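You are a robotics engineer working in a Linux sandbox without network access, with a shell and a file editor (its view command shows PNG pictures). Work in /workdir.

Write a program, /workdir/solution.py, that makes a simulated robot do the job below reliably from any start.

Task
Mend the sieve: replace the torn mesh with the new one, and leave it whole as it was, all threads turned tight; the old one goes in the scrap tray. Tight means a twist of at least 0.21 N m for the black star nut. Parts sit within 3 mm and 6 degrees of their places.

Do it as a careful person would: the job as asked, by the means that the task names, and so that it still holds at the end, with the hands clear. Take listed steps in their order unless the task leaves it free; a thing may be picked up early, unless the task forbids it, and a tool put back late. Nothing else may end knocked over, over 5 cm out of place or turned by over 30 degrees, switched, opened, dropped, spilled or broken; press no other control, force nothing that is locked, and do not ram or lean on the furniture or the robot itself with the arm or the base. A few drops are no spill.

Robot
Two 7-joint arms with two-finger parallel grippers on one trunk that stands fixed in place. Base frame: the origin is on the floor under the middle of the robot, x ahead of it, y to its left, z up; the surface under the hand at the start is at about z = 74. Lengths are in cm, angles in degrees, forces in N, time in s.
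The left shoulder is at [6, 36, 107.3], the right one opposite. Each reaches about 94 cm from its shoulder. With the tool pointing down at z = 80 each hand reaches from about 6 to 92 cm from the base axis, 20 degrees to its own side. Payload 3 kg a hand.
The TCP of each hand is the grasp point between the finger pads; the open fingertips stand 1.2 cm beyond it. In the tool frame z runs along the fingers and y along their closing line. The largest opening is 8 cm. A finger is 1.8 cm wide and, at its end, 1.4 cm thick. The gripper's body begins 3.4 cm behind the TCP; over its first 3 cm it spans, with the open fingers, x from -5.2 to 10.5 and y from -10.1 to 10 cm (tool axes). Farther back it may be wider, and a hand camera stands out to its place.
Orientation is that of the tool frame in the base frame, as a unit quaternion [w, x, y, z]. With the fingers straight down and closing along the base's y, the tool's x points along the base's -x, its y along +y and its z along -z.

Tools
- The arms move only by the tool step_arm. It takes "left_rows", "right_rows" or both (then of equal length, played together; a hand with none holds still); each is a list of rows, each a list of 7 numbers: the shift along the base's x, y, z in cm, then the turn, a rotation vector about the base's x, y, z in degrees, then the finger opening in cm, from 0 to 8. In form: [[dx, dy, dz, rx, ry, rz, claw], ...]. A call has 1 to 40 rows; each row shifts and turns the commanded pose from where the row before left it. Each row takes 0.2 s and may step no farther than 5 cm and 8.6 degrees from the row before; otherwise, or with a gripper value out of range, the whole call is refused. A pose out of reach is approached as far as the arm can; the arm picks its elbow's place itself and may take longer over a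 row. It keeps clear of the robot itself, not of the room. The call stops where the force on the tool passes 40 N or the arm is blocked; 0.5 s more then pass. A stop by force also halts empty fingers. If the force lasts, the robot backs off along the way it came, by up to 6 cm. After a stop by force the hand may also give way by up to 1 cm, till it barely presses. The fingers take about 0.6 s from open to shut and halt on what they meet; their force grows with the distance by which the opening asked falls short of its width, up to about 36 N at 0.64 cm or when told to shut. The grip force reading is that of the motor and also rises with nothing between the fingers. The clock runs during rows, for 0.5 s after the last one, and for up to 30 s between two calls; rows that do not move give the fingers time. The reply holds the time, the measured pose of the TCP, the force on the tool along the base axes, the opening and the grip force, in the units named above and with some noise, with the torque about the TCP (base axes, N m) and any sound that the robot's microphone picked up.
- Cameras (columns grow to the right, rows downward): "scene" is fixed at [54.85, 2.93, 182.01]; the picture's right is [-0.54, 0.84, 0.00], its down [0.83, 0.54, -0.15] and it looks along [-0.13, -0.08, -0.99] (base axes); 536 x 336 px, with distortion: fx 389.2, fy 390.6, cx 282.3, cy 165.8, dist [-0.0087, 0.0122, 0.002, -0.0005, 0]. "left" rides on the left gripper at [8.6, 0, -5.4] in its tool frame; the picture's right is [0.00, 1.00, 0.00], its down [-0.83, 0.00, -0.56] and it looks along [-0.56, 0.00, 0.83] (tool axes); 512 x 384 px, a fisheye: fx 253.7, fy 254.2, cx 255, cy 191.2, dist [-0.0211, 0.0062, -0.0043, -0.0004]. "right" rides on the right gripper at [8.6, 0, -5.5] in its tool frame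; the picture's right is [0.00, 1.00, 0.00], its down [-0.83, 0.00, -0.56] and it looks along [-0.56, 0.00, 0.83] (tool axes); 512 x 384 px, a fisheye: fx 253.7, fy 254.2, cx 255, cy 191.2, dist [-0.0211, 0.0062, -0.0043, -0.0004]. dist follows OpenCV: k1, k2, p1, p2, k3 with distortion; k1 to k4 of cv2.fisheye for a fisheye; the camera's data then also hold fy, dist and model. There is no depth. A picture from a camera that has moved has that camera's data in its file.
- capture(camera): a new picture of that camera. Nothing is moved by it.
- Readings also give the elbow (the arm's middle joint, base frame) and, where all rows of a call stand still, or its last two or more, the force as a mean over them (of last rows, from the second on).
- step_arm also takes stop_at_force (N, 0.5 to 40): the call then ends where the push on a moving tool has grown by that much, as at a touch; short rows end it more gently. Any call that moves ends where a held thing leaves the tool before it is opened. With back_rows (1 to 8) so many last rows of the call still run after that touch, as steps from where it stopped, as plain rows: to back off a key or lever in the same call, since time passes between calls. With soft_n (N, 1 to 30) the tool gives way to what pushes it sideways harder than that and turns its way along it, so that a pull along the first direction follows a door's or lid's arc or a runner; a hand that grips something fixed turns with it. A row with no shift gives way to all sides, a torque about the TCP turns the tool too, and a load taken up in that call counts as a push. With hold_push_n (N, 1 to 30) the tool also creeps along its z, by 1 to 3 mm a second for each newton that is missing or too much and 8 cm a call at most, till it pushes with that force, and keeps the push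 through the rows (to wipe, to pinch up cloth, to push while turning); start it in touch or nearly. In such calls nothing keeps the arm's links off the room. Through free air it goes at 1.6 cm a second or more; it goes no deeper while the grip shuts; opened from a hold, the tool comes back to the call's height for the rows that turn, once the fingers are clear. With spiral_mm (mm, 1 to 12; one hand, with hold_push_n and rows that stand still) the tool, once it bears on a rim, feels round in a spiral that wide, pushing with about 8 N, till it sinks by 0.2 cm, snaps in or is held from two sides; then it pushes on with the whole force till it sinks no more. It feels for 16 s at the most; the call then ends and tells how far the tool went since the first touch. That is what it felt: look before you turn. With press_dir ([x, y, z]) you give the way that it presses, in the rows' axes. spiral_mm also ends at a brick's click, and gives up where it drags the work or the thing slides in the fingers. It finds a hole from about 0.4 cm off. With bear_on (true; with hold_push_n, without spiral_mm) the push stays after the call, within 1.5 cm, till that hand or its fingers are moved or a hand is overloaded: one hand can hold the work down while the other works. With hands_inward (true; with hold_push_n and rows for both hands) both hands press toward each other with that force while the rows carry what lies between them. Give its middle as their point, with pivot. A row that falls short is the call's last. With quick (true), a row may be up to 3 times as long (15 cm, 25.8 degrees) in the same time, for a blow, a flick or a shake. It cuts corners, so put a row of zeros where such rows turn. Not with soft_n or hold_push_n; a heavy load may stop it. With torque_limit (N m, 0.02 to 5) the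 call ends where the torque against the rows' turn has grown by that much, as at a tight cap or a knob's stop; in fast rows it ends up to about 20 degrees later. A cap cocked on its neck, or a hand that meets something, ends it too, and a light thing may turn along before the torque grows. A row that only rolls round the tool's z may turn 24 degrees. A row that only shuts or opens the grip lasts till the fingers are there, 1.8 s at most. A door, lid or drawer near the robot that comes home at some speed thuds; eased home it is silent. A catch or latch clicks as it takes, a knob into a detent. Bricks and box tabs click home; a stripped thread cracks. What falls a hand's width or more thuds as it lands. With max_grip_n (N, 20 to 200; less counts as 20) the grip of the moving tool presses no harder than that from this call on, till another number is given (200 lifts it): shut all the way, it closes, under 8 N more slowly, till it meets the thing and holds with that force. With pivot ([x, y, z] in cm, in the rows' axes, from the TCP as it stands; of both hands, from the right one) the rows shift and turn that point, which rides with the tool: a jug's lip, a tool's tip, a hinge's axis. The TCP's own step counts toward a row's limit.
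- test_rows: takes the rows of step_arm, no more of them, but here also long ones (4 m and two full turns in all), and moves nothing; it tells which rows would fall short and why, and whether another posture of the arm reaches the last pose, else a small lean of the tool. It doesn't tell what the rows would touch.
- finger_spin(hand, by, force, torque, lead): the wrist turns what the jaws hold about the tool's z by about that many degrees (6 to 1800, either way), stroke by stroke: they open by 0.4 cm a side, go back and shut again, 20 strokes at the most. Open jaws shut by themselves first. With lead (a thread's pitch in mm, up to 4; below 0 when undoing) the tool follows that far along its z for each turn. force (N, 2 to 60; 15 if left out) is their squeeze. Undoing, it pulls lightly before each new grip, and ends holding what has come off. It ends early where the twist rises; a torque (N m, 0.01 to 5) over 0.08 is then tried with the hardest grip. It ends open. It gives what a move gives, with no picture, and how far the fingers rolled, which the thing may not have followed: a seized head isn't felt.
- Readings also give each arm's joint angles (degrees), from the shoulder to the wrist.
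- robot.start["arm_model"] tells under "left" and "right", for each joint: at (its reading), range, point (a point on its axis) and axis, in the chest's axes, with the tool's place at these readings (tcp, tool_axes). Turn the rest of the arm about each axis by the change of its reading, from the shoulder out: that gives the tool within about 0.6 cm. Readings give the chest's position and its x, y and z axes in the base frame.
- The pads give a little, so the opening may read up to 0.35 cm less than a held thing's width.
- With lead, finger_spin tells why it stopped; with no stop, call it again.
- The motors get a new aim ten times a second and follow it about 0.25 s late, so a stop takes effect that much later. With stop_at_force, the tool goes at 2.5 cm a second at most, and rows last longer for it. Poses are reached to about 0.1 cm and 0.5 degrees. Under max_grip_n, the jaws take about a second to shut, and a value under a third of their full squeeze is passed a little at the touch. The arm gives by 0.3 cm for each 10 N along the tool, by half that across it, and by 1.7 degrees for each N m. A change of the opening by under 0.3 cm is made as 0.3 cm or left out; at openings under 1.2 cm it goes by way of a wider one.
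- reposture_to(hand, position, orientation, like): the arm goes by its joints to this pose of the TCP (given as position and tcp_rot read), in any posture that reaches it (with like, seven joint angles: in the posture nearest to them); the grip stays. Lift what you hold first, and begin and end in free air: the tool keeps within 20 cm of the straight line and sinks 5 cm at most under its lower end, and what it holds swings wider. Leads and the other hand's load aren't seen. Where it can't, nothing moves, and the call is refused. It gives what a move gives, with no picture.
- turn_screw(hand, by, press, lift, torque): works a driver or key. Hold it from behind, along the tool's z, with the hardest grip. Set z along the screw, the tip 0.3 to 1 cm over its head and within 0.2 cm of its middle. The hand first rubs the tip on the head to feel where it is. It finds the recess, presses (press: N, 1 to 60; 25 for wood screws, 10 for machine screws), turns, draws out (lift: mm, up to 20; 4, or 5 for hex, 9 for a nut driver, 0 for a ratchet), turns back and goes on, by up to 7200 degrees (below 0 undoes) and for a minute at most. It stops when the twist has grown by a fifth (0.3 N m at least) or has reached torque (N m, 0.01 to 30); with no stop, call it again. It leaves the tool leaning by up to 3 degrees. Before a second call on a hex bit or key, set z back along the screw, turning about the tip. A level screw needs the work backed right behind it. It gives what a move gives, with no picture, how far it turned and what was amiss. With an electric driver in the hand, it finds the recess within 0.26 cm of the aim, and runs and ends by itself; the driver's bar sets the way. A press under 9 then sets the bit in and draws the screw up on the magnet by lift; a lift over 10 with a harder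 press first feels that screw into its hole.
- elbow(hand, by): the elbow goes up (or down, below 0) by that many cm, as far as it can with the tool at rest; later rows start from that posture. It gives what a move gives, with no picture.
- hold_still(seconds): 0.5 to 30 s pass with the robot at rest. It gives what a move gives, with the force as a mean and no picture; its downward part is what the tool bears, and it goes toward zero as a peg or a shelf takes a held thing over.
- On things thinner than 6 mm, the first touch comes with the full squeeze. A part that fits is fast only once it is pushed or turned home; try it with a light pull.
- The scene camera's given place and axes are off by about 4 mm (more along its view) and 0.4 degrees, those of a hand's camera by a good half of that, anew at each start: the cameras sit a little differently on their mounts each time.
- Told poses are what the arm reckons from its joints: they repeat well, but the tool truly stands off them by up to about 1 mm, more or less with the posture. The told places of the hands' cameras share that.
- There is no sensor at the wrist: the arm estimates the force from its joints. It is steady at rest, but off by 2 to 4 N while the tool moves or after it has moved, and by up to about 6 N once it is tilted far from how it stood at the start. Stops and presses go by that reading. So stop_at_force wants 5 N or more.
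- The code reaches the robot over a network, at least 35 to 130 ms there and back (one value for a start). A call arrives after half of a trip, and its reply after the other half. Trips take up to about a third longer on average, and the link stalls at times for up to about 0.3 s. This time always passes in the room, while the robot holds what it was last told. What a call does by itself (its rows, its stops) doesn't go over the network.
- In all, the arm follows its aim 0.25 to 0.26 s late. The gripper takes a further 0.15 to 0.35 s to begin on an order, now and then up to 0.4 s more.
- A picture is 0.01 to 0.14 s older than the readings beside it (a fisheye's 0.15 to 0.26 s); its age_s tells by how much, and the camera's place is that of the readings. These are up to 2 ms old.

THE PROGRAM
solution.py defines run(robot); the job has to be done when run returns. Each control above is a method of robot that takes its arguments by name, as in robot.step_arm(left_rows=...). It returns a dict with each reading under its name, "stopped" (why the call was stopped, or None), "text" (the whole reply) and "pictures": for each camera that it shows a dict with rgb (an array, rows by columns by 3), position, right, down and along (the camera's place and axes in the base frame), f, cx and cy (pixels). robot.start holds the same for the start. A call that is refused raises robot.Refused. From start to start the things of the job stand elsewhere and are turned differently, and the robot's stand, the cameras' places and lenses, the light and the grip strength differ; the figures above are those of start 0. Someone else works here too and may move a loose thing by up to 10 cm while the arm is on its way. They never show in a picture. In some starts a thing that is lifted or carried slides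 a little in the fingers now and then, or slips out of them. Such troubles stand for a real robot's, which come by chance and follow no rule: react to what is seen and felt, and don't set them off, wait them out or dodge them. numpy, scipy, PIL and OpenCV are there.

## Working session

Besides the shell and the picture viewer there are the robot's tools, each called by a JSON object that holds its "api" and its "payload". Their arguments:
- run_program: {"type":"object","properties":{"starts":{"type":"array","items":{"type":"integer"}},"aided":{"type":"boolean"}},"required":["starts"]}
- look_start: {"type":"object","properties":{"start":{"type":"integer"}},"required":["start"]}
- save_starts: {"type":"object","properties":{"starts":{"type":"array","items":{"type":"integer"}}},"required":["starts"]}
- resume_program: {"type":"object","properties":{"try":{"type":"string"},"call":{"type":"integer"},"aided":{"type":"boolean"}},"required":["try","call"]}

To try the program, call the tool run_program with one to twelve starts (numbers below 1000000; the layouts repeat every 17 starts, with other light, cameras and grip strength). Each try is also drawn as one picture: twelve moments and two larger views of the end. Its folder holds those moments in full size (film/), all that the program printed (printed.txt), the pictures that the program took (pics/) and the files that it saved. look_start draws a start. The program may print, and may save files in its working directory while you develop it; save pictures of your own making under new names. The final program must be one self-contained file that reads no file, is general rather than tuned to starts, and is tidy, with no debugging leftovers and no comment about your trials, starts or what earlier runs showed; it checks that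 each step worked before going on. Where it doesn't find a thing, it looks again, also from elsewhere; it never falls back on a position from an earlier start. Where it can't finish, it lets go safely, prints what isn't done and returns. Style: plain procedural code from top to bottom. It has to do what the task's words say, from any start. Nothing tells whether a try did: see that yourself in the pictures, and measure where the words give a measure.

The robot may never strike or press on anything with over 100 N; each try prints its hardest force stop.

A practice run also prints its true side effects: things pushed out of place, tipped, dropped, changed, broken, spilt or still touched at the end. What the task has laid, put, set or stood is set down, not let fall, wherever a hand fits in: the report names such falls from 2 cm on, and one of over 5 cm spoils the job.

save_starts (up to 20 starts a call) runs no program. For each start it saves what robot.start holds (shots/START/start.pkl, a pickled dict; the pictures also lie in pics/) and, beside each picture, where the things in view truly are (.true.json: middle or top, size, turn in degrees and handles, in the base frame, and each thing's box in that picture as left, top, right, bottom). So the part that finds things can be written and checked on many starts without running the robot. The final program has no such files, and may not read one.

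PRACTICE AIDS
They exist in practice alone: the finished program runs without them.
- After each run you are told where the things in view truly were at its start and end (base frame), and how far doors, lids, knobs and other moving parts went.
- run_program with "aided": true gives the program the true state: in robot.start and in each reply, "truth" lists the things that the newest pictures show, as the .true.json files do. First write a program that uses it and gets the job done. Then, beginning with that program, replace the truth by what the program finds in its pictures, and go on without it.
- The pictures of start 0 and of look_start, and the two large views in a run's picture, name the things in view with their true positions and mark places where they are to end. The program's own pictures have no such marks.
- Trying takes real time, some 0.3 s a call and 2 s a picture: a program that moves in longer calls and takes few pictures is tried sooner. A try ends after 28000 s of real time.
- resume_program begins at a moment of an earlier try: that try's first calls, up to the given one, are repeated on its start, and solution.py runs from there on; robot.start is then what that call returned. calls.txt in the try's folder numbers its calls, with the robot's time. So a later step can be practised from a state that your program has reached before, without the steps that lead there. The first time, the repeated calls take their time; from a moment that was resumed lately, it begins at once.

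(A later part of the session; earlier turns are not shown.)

{"api": "run_program", "payload": {"starts": [1,5,13,14], "aided": true}}

```text
start 1: the program ran to its end; ended at 422 s after 258 calls; force stops 0; side effects: none; picture: runs/014_start1/film.png
truly, at the start (base frame, cm): sieve base frame middle [58.6, 12.6, 78.6], turned -112.0 degrees; new mesh middle [64.6, 47.1, 76.4], turned -148.0 degrees; sieve clamp frame middle [58.6, 12.6, 78.9], turned -112.0 degrees; green sieve handle middle [62.9, 23.5, 81.3], turned 68.0 degrees; green sieve handle middle [54.2, 1.7, 81.3], turned -112.0 degrees; black star nut middle [62.3, 22.0, 82.1], turned -112.0 degrees; black star nut middle [54.8, 3.2, 82.1], turned -112.0 degrees; torn mesh middle [58.6, 12.6, 77.5], turned -112.0 degrees; scrap tray top [54.0, -16.6, 74.4], turned -100.0 degrees; scrap tray middle [54.0, -16.6, 75.7], turned -100.0 degrees; mesh board middle [57.7, 46.4, 75.1], turned -103.0 degrees
truly, at the end (base frame, cm): sieve base frame middle [57.3, 11.2, 78.6], turned -112.0 degrees; new mesh middle [64.6, 47.1, 76.4], turned -148.0 degrees; sieve clamp frame middle [77.1, 5.9, 75.4], turned -112.0 degrees; green sieve handle middle [46.3, 26.5, 75.4], turned 159.0 degrees; green sieve handle middle [42.4, 13.5, 75.4], turned -19.0 degrees; black star nut middle [73.1, 26.1, 74.8], turned 148.0 degrees; black star nut middle [40.8, -3.1, 74.8], turned -78.0 degrees; torn mesh middle [84.0, 29.9, 75.5], turned -84.0 degrees; scrap tray top [54.0, -16.6, 74.4], turned -100.0 degrees; scrap tray middle [54.0, -16.6, 75.7], turned -100.0 degrees; mesh board middle [57.7, 46.4, 75.1], turned -103.0 degrees
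[148] Trying again: the second handle is not where it was
[167] Trying again: the second handle slipped out of the fingers
[217] Trying again: the torn mesh cannot be made out in the fingers
[222] Trying again: the torn mesh cannot be made out in the fingers
[227] Trying again: the torn mesh cannot be made out in the fingers
[232] Trying again: the torn mesh cannot be made out in the fingers
[237] Trying again: the torn mesh cannot be made out in the fingers
[242] Trying again: the torn mesh cannot be made out in the fingers
[247] Trying again: the torn mesh cannot be made out in the fingers
[248] Stopped, as a step failed again and again. Not done: put the torn mesh in the scrap tray; put the new mesh on; put the clamp frame on; put the first handle on; put the second handle on; put the first nut on; tighten the first nut; put the second nut on; tighten the second nut

start 5: the program ran to its end; ended at 365 s after 224 calls; force stops 0; side effects: none; picture: runs/014_start5/film.png
truly, at the start (base frame, cm): sieve base frame middle [55.5, 15.3, 78.6], turned -68.0 degrees; new mesh middle [53.3, 44.3, 76.4], turned -89.0 degrees; sieve clamp frame middle [55.5, 15.3, 78.9], turned -68.0 degrees; green sieve handle middle [51.2, 26.2, 81.3], turned 112.0 degrees; green sieve handle middle [59.8, 4.4, 81.3], turned -68.0 degrees; black star nut middle [51.8, 24.7, 82.1], turned -68.0 degrees; black star nut middle [59.2, 5.9, 82.1], turned -68.0 degrees; torn mesh middle [55.5, 15.3, 77.5], turned -68.0 degrees; scrap tray top [62.5, -16.1, 74.4], turned -114.0 degrees; scrap tray middle [62.5, -16.1, 75.7], turned -114.0 degrees; mesh board middle [61.3, 46.6, 75.1], turned -94.0 degrees
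truly, at the end (base frame, cm): sieve base frame middle [55.4, 15.9, 78.6], turned -66.0 degrees; new mesh middle [53.3, 44.3, 76.4], turned -89.0 degrees; sieve clamp frame middle [77.9, 15.1, 75.4], turned -81.0 degrees; green sieve handle middle [47.3, -11.2, 75.4], turned 69.0 degrees; green sieve handle middle [85.4, 34.5, 75.4], turned -21.0 degrees; black star nut middle [44.9, 1.8, 74.8], turned -130.0 degrees; black star nut middle [50.0, -4.1, 74.8], turned -89.0 degrees; torn mesh middle [88.1, 47.2, 75.5], turned -99.0 degrees; scrap tray top [62.5, -16.1, 74.4], turned -114.0 degrees; mesh board middle [61.3, 46.6, 75.1], turned -94.0 degrees; scrap tray middle [62.5, -16.1, 75.7], turned -114.0 degrees
[112] Trying again: the first handle is not where it was
[136] Trying again: the second handle is not where it was
[183] Trying again: the torn mesh cannot be made out in the fingers
[188] Trying again: the torn mesh cannot be made out in the fingers
[193] Trying again: the torn mesh cannot be made out in the fingers
[198] Trying again: the torn mesh cannot be made out in the fingers
[203] Trying again: the torn mesh cannot be made out in the fingers
[208] Trying again: the torn mesh cannot be made out in the fingers
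[213] Trying again: the torn mesh cannot be made out in the fingers
[214] Stopped, as a step failed again and again. Not done: put the torn mesh in the scrap tray; put the new mesh on; put the clamp frame on; put the first handle on; put the second handle on; put the first nut on; tighten the first nut; put the second nut on; tighten the second nut

start 13: the program ran to its end; ended at 429 s after 245 calls; force stops 0; side effects: none; picture: runs/014_start13/film.png
truly, at the start (base frame, cm): sieve base frame middle [68.4, 10.5, 78.6], turned -133.0 degrees; new mesh middle [68.6, 38.3, 76.4], turned -3.0 degrees; sieve clamp frame middle [68.4, 10.5, 78.9], turned -133.0 degrees; green sieve handle middle [76.3, 19.1, 81.3], turned 47.0 degrees; green sieve handle middle [60.4, 1.9, 81.3], turned -133.0 degrees; black star nut middle [75.2, 17.9, 82.1], turned -133.0 degrees; black star nut middle [61.5, 3.1, 82.1], turned -133.0 degrees; torn mesh middle [68.4, 10.5, 77.5], turned -133.0 degrees; scrap tray top [62.6, -19.6, 74.4], turned -98.0 degrees; scrap tray middle [62.6, -19.6, 75.7], turned -98.0 degrees; mesh board middle [70.9, 45.6, 75.1], turned -110.0 degrees
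truly, at the end (base frame, cm): sieve base frame middle [68.3, 11.1, 78.6], turned -132.0 degrees; new mesh middle [68.6, 38.3, 76.4], turned -3.0 degrees; sieve clamp frame middle [85.1, -9.0, 75.4], turned -73.0 degrees; green sieve handle middle [54.9, 22.9, 75.4], turned 138.0 degrees; black star nut middle [61.9, 28.1, 74.8], turned 169.0 degrees; black star nut middle [50.1, -2.0, 74.8], turned 32.0 degrees; torn mesh middle [89.1, 26.0, 76.0], turned -129.0 degrees; scrap tray top [62.6, -19.6, 74.4], turned -98.0 degrees; scrap tray middle [62.6, -19.6, 75.7], turned -98.0 degrees
[124] Trying again: the first handle is not where it was
[148] Trying again: the second handle is not where it was
[202] Trying again: the torn mesh cannot be made out in the fingers
[207] Trying again: the torn mesh cannot be made out in the fingers
[212] Trying again: the torn mesh cannot be made out in the fingers
[217] Trying again: the torn mesh cannot be made out in the fingers
[222] Trying again: the torn mesh cannot be made out in the fingers
[227] Trying again: the torn mesh cannot be made out in the fingers
[232] Trying again: the torn mesh cannot be made out in the fingers
[233] Stopped, as a step failed again and again. Not done: put the torn mesh in the scrap tray; put the new mesh on; put the clamp frame on; put the first handle on; put the second handle on; put the first nut on; tighten the first nut; put the second nut on; tighten the second nut
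[238] While leaving: something lies under the torn mesh

start 14: the program ran to its end; ended at 390 s after 232 calls; force stops 0; side effects: none; picture: runs/014_start14/film.png
truly, at the start (base frame, cm): sieve base frame middle [70.2, 5.0, 78.6], turned -128.0 degrees; new mesh middle [58.0, 32.9, 76.4], turned -52.0 degrees; sieve clamp frame middle [70.2, 5.0, 78.9], turned -128.0 degrees; green sieve handle middle [77.5, 14.2, 81.3], turned 52.0 degrees; green sieve handle middle [63.0, -4.2, 81.3], turned -128.0 degrees; black star nut middle [76.5, 13.0, 82.1], turned -128.0 degrees; black star nut middle [64.0, -2.9, 82.1], turned -128.0 degrees; torn mesh middle [70.2, 5.0, 77.5], turned -128.0 degrees; scrap tray top [62.7, -23.2, 74.4], turned -89.0 degrees; scrap tray middle [62.7, -23.2, 75.7], turned -89.0 degrees; mesh board middle [59.4, 36.6, 75.1], turned -87.0 degrees
truly, at the end (base frame, cm): sieve base frame middle [69.6, 4.5, 78.6], turned -125.0 degrees; new mesh middle [58.0, 32.9, 76.4], turned -52.0 degrees; sieve clamp frame middle [88.0, 30.1, 75.4], turned 85.0 degrees; green sieve handle middle [51.6, 13.0, 75.4], turned 145.0 degrees; green sieve handle middle [48.6, -0.3, 75.4], turned -170.0 degrees; black star nut middle [58.0, 18.0, 74.8], turned 90.0 degrees; black star nut middle [52.0, -7.1, 74.8], turned -95.0 degrees; torn mesh middle [81.8, -13.9, 75.5], turned -88.0 degrees; scrap tray top [62.7, -23.2, 74.4], turned -89.0 degrees; mesh board middle [59.4, 36.6, 75.1], turned -87.0 degrees; scrap tray middle [62.7, -23.2, 75.7], turned -89.0 degrees
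[138] Trying again: the second handle is not where it was
[191] Trying again: the torn mesh cannot be made out in the fingers
[196] Trying again: the torn mesh cannot be made out in the fingers
[201] Trying again: the torn mesh cannot be made out in the fingers
[206] Trying again: the torn mesh cannot be made out in the fingers
[211] Trying again: the torn mesh cannot be made out in the fingers
[216] Trying again: the torn mesh cannot be made out in the fingers
[221] Trying again: the torn mesh cannot be made out in the fingers
[222] Stopped, as a step failed again and again. Not done: put the torn mesh in the scrap tray; put the new mesh on; put the clamp frame on; put the first handle on; put the second handle on; put the first nut on; tighten the first nut; put the second nut on; tighten the second nut
```

```bash
cd /workdir; cut -c1-200 runs/014_start1/log.txt | head -150
```

```text
[0|0s]   search left base frame [0.75, 0.35, 0.35, 0.24] (59.08 12.25 73.54 y68.7 t0.2)
[0|0s]   search left scrap tray [0.64, 0.34, 0.23, 0.29] (54.53 -16.80 73.86 y80.8 t0.2)
[0|0s]   search left new mesh [0.71, 0.54, 0.38, 0.35, 0.29, 0.29, 0.29, 0.32] (64.85 46.68 74.31 y32.0 t1.6)
[0|0s] STEP look_round
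[1|6s]   step r n7 [39.98, -30.96, 103.97] aim (40.00 -31.00 104.00 y0.0 t0.0) F[0.1, -1.6, 0.1] w8.0 j3 -1.5  
[2|9s]   step l n8 [57.31, 10.4, 95.92] aim (57.34 10.45 96.00 y45.9 t0.0) F[0.8, 0.3, -0.3] w8.0 j3 19.5  
[3|9s]   see base frame [0.82] (59.12 12.76 73.50 y68.5 t0.2) err [ 0.53  0.18 -0.5 ] y0.5 truetilt 0 
[4|13s]   step l n16 [58.14, 15.07, 95.95] aim (58.21 15.09 96.00 y-68.6 t0.0) F[0.8, -2.8, 0.4] w8.0 j3 28.6  
[5|13s]   see base frame [0.81] (58.48 11.97 73.56 y68.4 t0.4) err [-0.09 -0.62 -0.44] y0.4 truetilt 0 
[6|17s]   step l n16 [61.03, 11.73, 95.99] aim (60.97 11.77 96.00 y175.4 t0.0) F[-2.2, 1.3, -2.6] w8.0 j3 44.1  
[7|17s]   see base frame [0.84] (58.06 12.87 73.55 y68.6 t0.2) err [-0.55  0.28 -0.45] y0.6 truetilt 0 
[8|19s]   elbo l n0 [61.02, 11.73, 96.01] aim (60.97 11.77 96.00 y175.4 t0.0) F[-1.7, -0.3, -1.1] w8.0 j3 31.2 {'hand': 'left', 'by': 20} 
[8|19s] STEP unscrew first nut
[9|21s]   step l n6 [62.17, 22.0, 89.78] aim (62.25 21.96 89.85 y-159.0 t0.0) F[1.8, -0.8, -0.4] w3.42 j3 23.4  
[10|21s]   see base frame [0.74] (58.59 12.51 74.02 y68.6 t0.0) err [-0.01 -0.09  0.02] y0.6 truetilt 0 
[10|21s]   see first nut [0.69] (62.28 21.93 81.33 y66.4 t0.1) err [-0.02 -0.07  0.03] y-1.6 truetilt 0 
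[11|23s]   step l n2 [62.21, 21.91, 84.59] aim (62.28 21.93 84.68 y-159.0 t0.0) F[0.4, -2.7, 0.1] w3.42 j3 21.1  
[12|23s]   see base frame [0.79] (58.61 12.54 74.02 y68.6 t0.0) err [ 0.01 -0.05  0.02] y0.6 truetilt 0 
[12|23s]   see first nut [0.73] (62.29 21.96 81.34 y67.9 t0.1) err [-0.01 -0.04  0.04] y-0.1 truetilt 0 
[13|25s]   step l n4 [62.24, 21.94, 82.79] aim (62.29 21.96 82.89 y-159.0 t0.0) F[-0.4, -1.2, 2.4] w2.91 j3 20.2  
[14|29s]   step l n11 [62.32, 21.98, 82.96] aim (62.29 21.96 82.97 y81.0 t0.0) F[1.0, 0.5, -1.1] w2.91 j3 -24.1  
[15|34s]   step l n14 [62.25, 22.0, 84.8] aim (62.29 21.96 84.77 y-159.0 t0.0) F[1.0, 0.3, -1.7] w3.41 j3 16.4  
[16|34s]   see base frame [0.76] (58.61 12.45 74.04 y68.6 t0.0) err [ 0.01 -0.05  0.04] y0.6 truetilt 0 
[16|34s]   see first nut [0.68] (62.28 21.85 81.43 y-50.9 t0.1) err [-0.02 -0.05  0.03] y1.1 truetilt 0 
[17|36s]   step l n4 [62.26, 21.93, 82.94] aim (62.28 21.85 82.98 y-159.1 t0.0) F[-0.2, -1.1, -0.2] w2.7 j3 15.6  
[18|39s]   step l n11 [62.31, 21.91, 83.03] aim (62.28 21.85 83.06 y80.9 t0.0) F[2.2, 2.3, -1.0] w2.7 j3 -27.4  
[19|43s]   step l n14 [62.3, 21.85, 84.92] aim (62.28 21.85 84.86 y-159.1 t0.0) F[0.0, -0.7, 0.8] w3.41 j3 14.0  
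[20|43s]   see base frame [0.7] (58.61 12.36 74.03 y68.8 t0.0) err [ 0.01 -0.14  0.03] y0.8 truetilt 0 
[20|43s]   see first nut [0.69] (62.24 21.80 81.49 y-166.1 t0.1) err [-0.06 -0.   -0.01] y-0.1 truetilt 0 
[21|46s]   step l n4 [62.19, 21.81, 83.07] aim (62.24 21.80 83.04 y-159.2 t0.0) F[0.6, 0.6, -0.5] w2.88 j3 13.6  
[22|48s]   step l n11 [62.27, 21.82, 83.14] aim (62.24 21.80 83.12 y80.8 t0.0) F[-2.0, 1.7, 3.0] w2.88 j3 -31.1  
[23|52s]   step l n14 [62.23, 21.82, 84.91] aim (62.24 21.80 84.92 y-159.2 t0.0) F[-0.3, -2.1, -1.1] w3.38 j3 10.8  
[24|52s]   see base frame [0.7] (58.59 12.22 74.05 y68.7 t0.0) err [ 0.09 -0.08  0.05] y0.7 truetilt 0 
[24|52s]   see first nut [0.62] (62.22 21.65 81.59 y73.8 t0.1) err [-0.08 -0.04  0.09] y-0.2 truetilt 0 
[25|55s]   step l n4 [62.19, 21.68, 83.23] aim (62.22 21.65 83.14 y-159.3 t0.0) F[1.2, 1.9, -0.5] w2.86 j3 10.6  
[26|57s]   step l n11 [62.24, 21.72, 83.33] aim (62.22 21.65 83.23 y80.7 t0.0) F[-0.3, -0.1, -0.6] w2.86 j3 -35.1  
[27|61s]   step l n14 [62.2, 21.65, 85.09] aim (62.22 21.65 85.03 y-159.3 t0.0) F[1.7, -0.1, -1.7] w3.38 j3 6.9  
[28|61s]   see base frame [0.7] (58.55 12.16 74.03 y68.9 t0.0) err [ 0.05 -0.14  0.03] y0.9 truetilt 0 
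[28|61s]   see first nut [0.63] (62.17 21.61 81.66 y-45.6 t0.1) err [-0.03  0.01  0.06] y0.4 truetilt 0 
[29|63s]   step l n4 [62.12, 21.61, 83.23] aim (62.17 21.61 83.21 y-159.4 t0.0) F[1.5, 0.9, 1.4] w2.7 j3 6.6  
[30|67s]   step l n11 [62.19, 21.63, 83.34] aim (62.17 21.61 83.29 y80.6 t0.0) F[0.4, -0.7, -0.7] w2.7 j3 -37.6  
[31|71s]   step l n14 [62.15, 21.65, 85.2] aim (62.17 21.61 85.09 y-159.4 t0.0) F[0.7, -1.0, 0.5] w3.41 j3 2.5  
[32|71s]   see base frame [0.71] (58.47 12.08 74.03 y69.0 t0.0) err [ 0.07 -0.02  0.03] y-0.0 truetilt 0 
[32|71s]   see first nut [0.71] (62.07 21.52 81.75 y-166.1 t0.1) err [-0.03  0.02  0.05] y-0.1 truetilt 0 
[33|74s]   step l n4 [62.06, 21.56, 83.42] aim (62.07 21.52 83.30 y-159.5 t0.0) F[1.6, -1.7, 0.0] w2.88 j3 2.7  
[34|77s]   step l n11 [62.01, 21.62, 83.5] aim (62.07 21.52 83.38 y80.5 t0.0) F[1.5, 2.6, 0.0] w2.88 j3 -41.3  
[35|80s]   step l n14 [62.06, 21.5, 85.3] aim (62.07 21.52 85.18 y-159.5 t0.0) F[1.7, -0.2, 0.7] w3.38 j3 0.2  
[36|80s]   see base frame [0.69] (58.45 12.00 74.04 y69.3 t0.0) err [ 0.05 -0.1   0.04] y0.3 truetilt 0 
[36|80s]   see first nut [0.73] (61.99 21.46 81.83 y74.2 t0.0) err [-0.01 -0.04  0.03] y0.2 truetilt 0 
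[37|83s]   step l n4 [61.96, 21.46, 83.47] aim (61.99 21.46 83.38 y-159.6 t0.0) F[1.3, 0.3, 2.4] w2.86 j3 0.3  
[38|86s]   step l n11 [61.93, 21.55, 83.55] aim (61.99 21.46 83.47 y80.4 t0.0) F[-0.2, 0.4, 1.6] w2.86 j3 -43.5  
[39|90s]   step l n14 [61.91, 21.47, 85.41] aim (61.99 21.46 85.27 y-159.6 t0.0) F[0.7, 0.0, -1.3] w3.38 j3 -2.5  
[40|90s]   see base frame [0.68] (58.37 11.87 74.04 y69.4 t0.0) err [ 0.07 -0.03  0.04] y0.4 truetilt 0 
[40|90s]   see first nut [0.75] (61.89 21.34 81.92 y-45.5 t0.0) err [-0.11 -0.06  0.02] y0.5 truetilt 0 
[41|92s]   step l n4 [61.83, 21.35, 83.58] aim (61.89 21.34 83.47 y-159.7 t0.0) F[0.0, -0.6, -0.5] w2.7 j3 -2.2  
[42|95s]   step l n11 [61.83, 21.41, 83.68] aim (61.89 21.34 83.55 y80.3 t0.0) F[1.7, 0.3, 0.8] w2.7 j3 -46.0  
[43|98s]   step l n14 [61.84, 21.35, 85.48] aim (61.89 21.34 85.35 y-159.7 t0.0) F[1.4, -2.0, 0.1] w3.41 j3 -5.2  
[44|98s]   see base frame [0.68] (58.31 11.72 74.04 y69.9 t0.0) err [ 0.01 -0.08  0.04] y0.9 truetilt 0 
[44|98s]   see first nut [0.75] (61.76 21.22 82.01 y-165.7 t0.0) err [-0.04  0.02  0.01] y0.3 truetilt 0 
[45|101s]   step l n4 [61.73, 21.26, 83.74] aim (61.76 21.22 83.56 y-159.8 t0.0) F[1.5, -0.7, 0.4] w2.88 j3 -4.7  
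[46|104s]   step l n11 [61.69, 21.24, 83.86] aim (61.76 21.22 83.64 y80.2 t0.0) F[1.5, 0.1, -1.0] w2.88 j3 -48.4  
[47|107s]   step l n14 [61.75, 21.23, 85.57] aim (61.76 21.22 85.39 y-159.8 t0.0) F[0.5, -2.1, -0.6] w3.38 j3 -8.0  
[48|107s]   see base frame [0.69] (58.19 11.59 74.03 y69.9 t0.0) err [-0.01 -0.01  0.03] y-0.1 truetilt 0 
[48|107s]   see first nut [0.78] (61.61 21.07 82.07 y74.5 t0.0) err [-0.09 -0.03  0.07] y0.5 truetilt 0 
[49|110s]   step l n4 [61.5, 21.09, 83.82] aim (61.61 21.07 83.62 y-160.0 t0.0) F[1.6, -2.5, 0.5] w2.86 j3 -7.2  
[50|113s]   step l n11 [61.58, 21.14, 83.91] aim (61.61 21.07 83.71 y80.0 t0.0) F[-2.0, 1.8, -2.5] w2.86 j3 -50.3  
[51|117s]   step l n14 [61.58, 21.06, 85.58] aim (61.61 21.07 85.38 y-160.0 t0.0) F[2.7, -1.8, 1.1] w3.38 j3 -10.8  
[52|117s]   see base frame [0.67] (58.16 11.42 74.05 y70.4 t0.0) err [ 0.06 -0.08  0.05] y0.4 truetilt 0 
[52|117s]   see first nut [0.76] (61.49 20.92 82.07 y-45.6 t0.0) err [-0.01  0.02  0.07] y0.4 truetilt 0 
[53|119s]   step l n4 [61.44, 20.92, 83.79] aim (61.49 20.92 83.62 y-160.2 t0.0) F[0.0, -1.9, 0.7] w2.7 j3 -10.2  
[54|120s]   step l n3 [61.45, 20.93, 83.84] aim (61.49 20.92 83.64 y-100.2 t0.0) F[2.2, -1.6, 0.7] w2.7 j3 -21.2  
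[55|122s]   step l n3 [61.44, 20.95, 84.59] aim (61.49 20.92 84.34 y-100.2 t0.0) F[-0.2, -2.2, -0.7] w2.7 j3 -21.6  
[56|122s]   see base frame [0.69] (58.11 11.38 74.02 y70.5 t0.1) err [ 0.01 -0.11  0.02] y0.5 truetilt 0 
[57|123s]   step l n1 [61.44, 20.94, 85.91] aim (61.49 20.92 85.67 y-100.2 t0.0) F[0.2, -1.3, -0.9] w2.7 j3 -22.1  
[57|123s] STEP take_off first nut
[58|125s]   step l n9 [73.02, 26.09, 81.01] aim (72.98 26.03 80.79 y-145.1 t0.1) F[1.8, -0.1, 0.2] w2.7 j3 -12.1  
[59|125s]   load first nut [0.8, 0.81] (0.05 -0.00 -1.75 y114.4 t0.1) err [-0.03 -0.08 -0.03] y0.4 truetilt 0
[60|127s]   step l n2 [73.09, 26.05, 77.0] aim (73.05 26.03 76.75 y-145.3 t0.1) F[1.3, -0.9, -0.6] w2.7 j3 -10.7  
[61|128s]   step l n3 [73.01, 26.08, 75.79] aim (73.05 26.03 75.60 y-145.3 t0.1) F[-0.6, 0.8, -0.3] w2.7 j3 -10.2 {'stop_at_force': 7} 
[62|129s]   step l n1 [73.03, 26.04, 75.78] aim (73.05 26.03 75.60 y-145.3 t0.1) F[-0.5, 0.8, -1.9] w3.62 j3 -10.2  
[63|130s]   step l n3 [73.03, 26.06, 82.73] aim (73.05 26.03 82.60 y-145.3 t0.1) F[1.4, -1.0, -0.8] w3.62 j3 -12.4  
[64|130s]   see first nut [0.73] (73.00 26.05 74.06 y-31.7 t0.2) err [-0.1  -0.05  0.06] y0.3 truetilt 0 
[64|130s] STEP unscrew second nut
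[65|132s]   step l n2 [73.01, 26.03, 88.16] aim (73.05 26.03 88.00 y-145.3 t0.1) F[0.6, 0.4, -3.6] w3.62 j3 -12.9  
[66|134s]   step l n9 [54.7, 1.9, 90.13] aim (54.73 1.87 89.89 y-155.0 t0.0) F[1.4, 1.2, -0.1] w3.31 j3 -6.4  
[67|134s]   see base frame [0.9] (58.00 11.48 74.00 y70.3 t0.0) err [-0.1  -0.02 -0.  ] y0.3 truetilt 0 
[67|134s]   see second nut [0.72] (54.59 1.97 81.32 y-110.7 t0.0) err [-0.01 -0.03  0.02] y-0.7 truetilt 0 
[68|136s]   step l n2 [54.53, 1.94, 84.89] aim (54.59 1.97 84.67 y-155.0 t0.0) F[0.6, -0.3, -0.6] w3.31 j3 -7.3  
[69|136s]   see base frame [0.8] (58.01 11.46 74.01 y70.3 t0.0) err [-0.09 -0.04  0.01] y0.3 truetilt 0 
[69|136s]   see second nut [0.8] (54.60 1.96 81.34 y-110.3 t0.1) err [-0.   -0.04  0.04] y-0.3 truetilt 0 
[70|138s]   step l n4 [54.51, 1.97, 83.12] aim (54.60 1.96 82.89 y-155.0 t0.0) F[0.4, -1.5, 1.7] w2.9 j3 -6.8  
[71|141s]   step l n10 [54.55, 2.02, 83.21] aim (54.60 1.96 82.96 y60.0 t0.0) F[-0.2, -0.4, -0.4] w2.9 j3 -45.4  
[72|144s]   step l n13 [54.56, 2.05, 84.96] aim (54.60 1.96 84.76 y-155.0 t0.0) F[-0.3, -1.9, 0.0] w3.39 j3 -9.3  
[73|144s]   see base frame [0.73] (57.88 11.35 74.01 y70.3 t0.0) err [-0.02 -0.05  0.01] y0.3 truetilt 0 
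[73|144s]   see second nut [0.83] (54.46 1.89 81.39 y105.6 t0.1) err [-0.04 -0.01 -0.01] y0.6 truetilt 0 
[74|147s]   step l n4 [54.37, 1.95, 83.15] aim (54.46 1.89 82.94 y-155.1 t0.0) F[-0.5, -2.1, -0.6] w2.85 j3 -8.7  
[75|149s]   step l n10 [54.46, 1.93, 83.23] aim (54.46 1.89 83.02 y59.9 t0.0) F[-2.0, 1.9, 3.1] w2.85 j3 -46.9  
[76|153s]   step l n13 [54.37, 1.88, 85.06] aim (54.46 1.89 84.82 y-155.1 t0.0) F[-0.5, -0.3, -1.9] w3.46 j3 -10.6  
[77|153s]   see base frame [0.64] (57.82 11.32 74.00 y70.3 t0.0) err [-0.08  0.02 -0.  ] y0.3 truetilt 0 
[77|153s]   see second nut [0.79] (54.41 1.83 81.48 y-40.4 t0.1) err [0.01 0.03 0.08] y0.6 truetilt 0 
[78|155s]   step l n4 [54.35, 1.88, 83.28] aim (54.41 1.83 83.03 y-155.2 t0.0) F[0.8, 0.3, 0.0] w2.7 j3 -9.9  
[79|158s]   step l n10 [54.4, 1.91, 83.36] aim (54.41 1.83 83.10 y59.8 t0.0) F[-0.5, 0.0, -1.2] w2.7 j3 -48.4  
[80|162s]   step l n13 [54.38, 1.87, 85.21] aim (54.41 1.83 84.90 y-155.2 t0.0) F[-0.1, -1.3, -2.0] w3.41 j3 -12.8  
[81|162s]   see base frame [0.61] (57.77 11.34 74.01 y70.3 t0.0) err [-0.03  0.04  0.01] y0.3 truetilt 0 
[81|162s]   see second nut [0.72] (54.36 1.86 81.57 y173.9 t0.1) err [-0.04  0.06  0.07] y-0.1 truetilt 0 
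[82|164s]   step l n4 [54.34, 1.9, 83.39] aim (54.36 1.86 83.12 y-155.2 t0.0) F[-0.5, -0.5, -0.7] w2.78 j3 -12.0  
[83|167s]   step l n10 [54.33, 1.94, 83.47] aim (54.36 1.86 83.19 y59.8 t0.0) F[2.1, 2.0, 1.7] w2.78 j3 -49.9  
[84|170s]   step l n13 [54.31, 1.89, 85.27] aim (54.36 1.86 84.99 y-155.2 t0.0) F[0.5, -1.4, -0.3] w3.39 j3 -14.8  
[85|170s]   see base frame [0.6] (57.77 11.37 74.01 y70.0 t0.0) err [-0.03 -0.03  0.01] y0.0 truetilt 0 
[85|170s]   see second nut [0.66] (54.31 1.90 81.64 y31.4 t0.1) err [ 0.01 -0.    0.04] y0.4 truetilt 0 
[86|173s]   step l n4 [54.28, 1.91, 83.5] aim (54.31 1.90 83.19 y-155.2 t0.0) F[0.5, -0.9, 2.5] w2.88 j3 -14.0  
[87|175s]   step l n10 [54.25, 1.97, 83.6] aim (54.31 1.90 83.27 y59.8 t0.0) F[2.2, 1.4, -1.1] w2.88 j3 -51.3  
[88|179s]   step l n13 [54.32, 1.93, 85.4] aim (54.31 1.90 85.07 y-155.2 t0.0) F[0.9, -1.8, 1.3] w3.38 j3 -15.7  
[89|179s]   see base frame [0.6] (57.68 11.36 74.00 y70.0 t0.0) err [-0.12  0.06  0.  ] y-0.0 truetilt 0 
[89|179s]   see second nut [0.71] (54.22 1.89 81.72 y-113.8 t0.1) err [ 0.02 -0.01  0.02] y0.2 truetilt 0 
[90|181s]   step l n4 [54.17, 1.89, 83.6] aim (54.22 1.89 83.27 y-155.3 t0.0) F[0.9, -0.1, -1.1] w2.9 j3 -14.7  
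[91|184s]   step l n10 [54.14, 1.92, 83.69] aim (54.22 1.89 83.35 y59.7 t0.0) F[-0.3, 1.1, -1.5] w2.9 j3 -52.3  
[92|187s]   step l n13 [54.13, 1.94, 85.5] aim (54.22 1.89 85.15 y-155.3 t0.0) F[1.1, -1.3, -0.7] w3.39 j3 -17.5  
[93|187s]   see base frame [0.6] (57.60 11.27 74.01 y69.9 t0.0) err [-0.   -0.03  0.01] y0.9 truetilt 0 
[93|187s]   see second nut [0.78] (54.13 1.80 81.82 y101.0 t0.1) err [0.03 0.   0.12] y0.0 truetilt 0 
[94|190s]   step l n4 [54.03, 1.87, 83.69] aim (54.13 1.80 83.37 y-155.4 t0.0) F[1.5, -0.5, -0.4] w2.8 j3 -16.6  
[95|192s]   step l n10 [54.08, 1.88, 83.77] aim (54.13 1.80 83.44 y59.6 t0.0) F[1.4, 0.1, -1.0] w2.78 j3 -53.0  
[96|196s]   step l n13 [54.08, 1.85, 85.66] aim (54.13 1.80 85.24 y-155.4 t0.0) F[2.2, -0.5, -0.4] w3.39 j3 -18.7  
[97|196s]   see base frame [0.61] (57.53 11.26 74.02 y69.8 t0.0) err [-0.07 -0.04  0.02] y0.8 truetilt 0 
[97|196s]   see second nut [0.76] (54.05 1.80 81.90 y-44.4 t0.1) err [-0.06  0.    0.1 ] y0.6 truetilt 0 
[98|198s]   step l n4 [54.03, 1.84, 83.8] aim (54.05 1.80 83.45 y-155.4 t0.0) F[-0.3, -0.3, -0.7] w2.7 j3 -17.7  
[99|201s]   step l n10 [53.98, 1.84, 83.93] aim (54.05 1.80 83.53 y59.6 t0.0) F[0.4, -0.5, -0.8] w2.7 j3 -54.7  
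[100|204s]   step l n13 [53.97, 1.85, 85.81] aim (54.05 1.80 85.33 y-155.4 t0.0) F[-0.4, -1.4, -2.7] w3.39 j3 -20.6  
[101|204s]   see base frame [0.62] (57.46 11.22 74.01 y69.7 t0.0) err [-0.14  0.02  0.01] y0.7 truetilt 0 
[101|204s]   see second nut [0.76] (53.95 1.78 81.96 y170.9 t0.1) err [-0.05 -0.02  0.06] y-1.1 truetilt 0 
[102|207s]   step l n4 [53.92, 1.82, 83.87] aim (53.95 1.78 83.51 y-155.5 t0.0) F[2.2, -1.7, -1.3] w2.82 j3 -19.5  
[103|210s]   step l n10 [53.91, 1.84, 83.97] aim (53.95 1.78 83.59 y59.5 t0.0) F[-1.7, 0.7, 1.9] w2.82 j3 -55.6  
[104|213s]   step l n13 [53.9, 1.78, 85.78] aim (53.95 1.78 85.36 y-155.5 t0.0) F[1.3, 0.0, -0.5] w3.42 j3 -21.5  
[105|213s]   see base frame [0.61] (57.42 11.20 74.00 y69.5 t0.0) err [-0.08  0.    0.  ] y0.5 truetilt 0 
[105|213s]   see second nut [0.84] (53.87 1.77 82.01 y27.6 t0.1) err [-0.03 -0.03  0.01] y-0.4 truetilt 0 
[106|216s]   step l n4 [53.81, 1.8, 83.98] aim (53.87 1.77 83.56 y-155.6 t0.0) F[1.2, -1.7, 0.3] w2.9 j3 -20.4  
[107|218s]   step l n10 [53.77, 1.86, 84.06] aim (53.87 1.77 83.63 y59.4 t0.0) F[1.3, -0.3, -0.7] w2.9 j3 -56.4  
[108|222s]   step l n13 [53.8, 1.79, 85.78] aim (53.87 1.77 85.35 y-155.6 t0.0) F[0.1, -1.2, -1.9] w3.39 j3 -22.9  
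[109|222s]   see base frame [0.6] (57.38 11.17 74.02 y69.1 t0.0) err [-0.02 -0.03  0.02] y0.1 truetilt 0 
[109|222s]   see second nut [0.79] (53.75 1.75 82.08 y-118.2 t0.1) err [-0.05  0.05  0.08] y-1.2 truetilt 0 
[110|224s]   step l n4 [53.69, 1.75, 84.08] aim (53.75 1.75 83.63 y-155.7 t0.0) F[0.8, -1.1, 0.1] w2.88 j3 -21.7  
[111|227s]   step l n10 [53.69, 1.84, 84.22] aim (53.75 1.75 83.70 y59.3 t0.0) F[0.3, -0.1, -0.3] w2.88 j3 -57.1  
[112|230s]   step l n13 [53.73, 1.78, 85.89] aim (53.75 1.75 85.37 y-160.7 t0.0) F[1.3, -1.5, -1.9] w3.38 j3 -22.5  
[113|230s]   see base frame [0.59] (57.27 11.15 73.99 y69.0 t0.0) err [-0.03 -0.05 -0.01] y-0.0 truetilt 0 
[113|230s]   see second nut [0.85] (53.60 1.73 82.05 y99.0 t0.1) err [-0.   -0.07  0.05] y1.0 truetilt 0 
[114|233s]   step l n4 [53.52, 1.81, 84.06] aim (53.60 1.73 83.60 y-160.8 t0.0) F[1.2, -1.0, 0.7] w2.82 j3 -21.4  
[115|234s]   step l n5 [53.57, 1.75, 84.17] aim (53.60 1.73 83.63 y-65.8 t0.0) F[1.8, -0.5, 0.7] w2.82 j3 -39.3  
[116|236s]   step l n3 [53.53, 1.77, 84.8] aim (53.60 1.73 84.33 y-65.8 t0.0) F[1.2, -0.4, -1.2] w2.82 j3 -39.8  
[117|236s]   see base frame [0.58] (57.28 11.21 74.03 y68.7 t0.1) err [-0.02 -0.    0.03] y0.7 truetilt 0 
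[118|237s]   step l n2 [53.56, 1.79, 86.53] aim (53.60 1.73 86.05 y-65.8 t0.0) F[0.2, -0.6, -0.3] w2.82 j3 -41.2  
```

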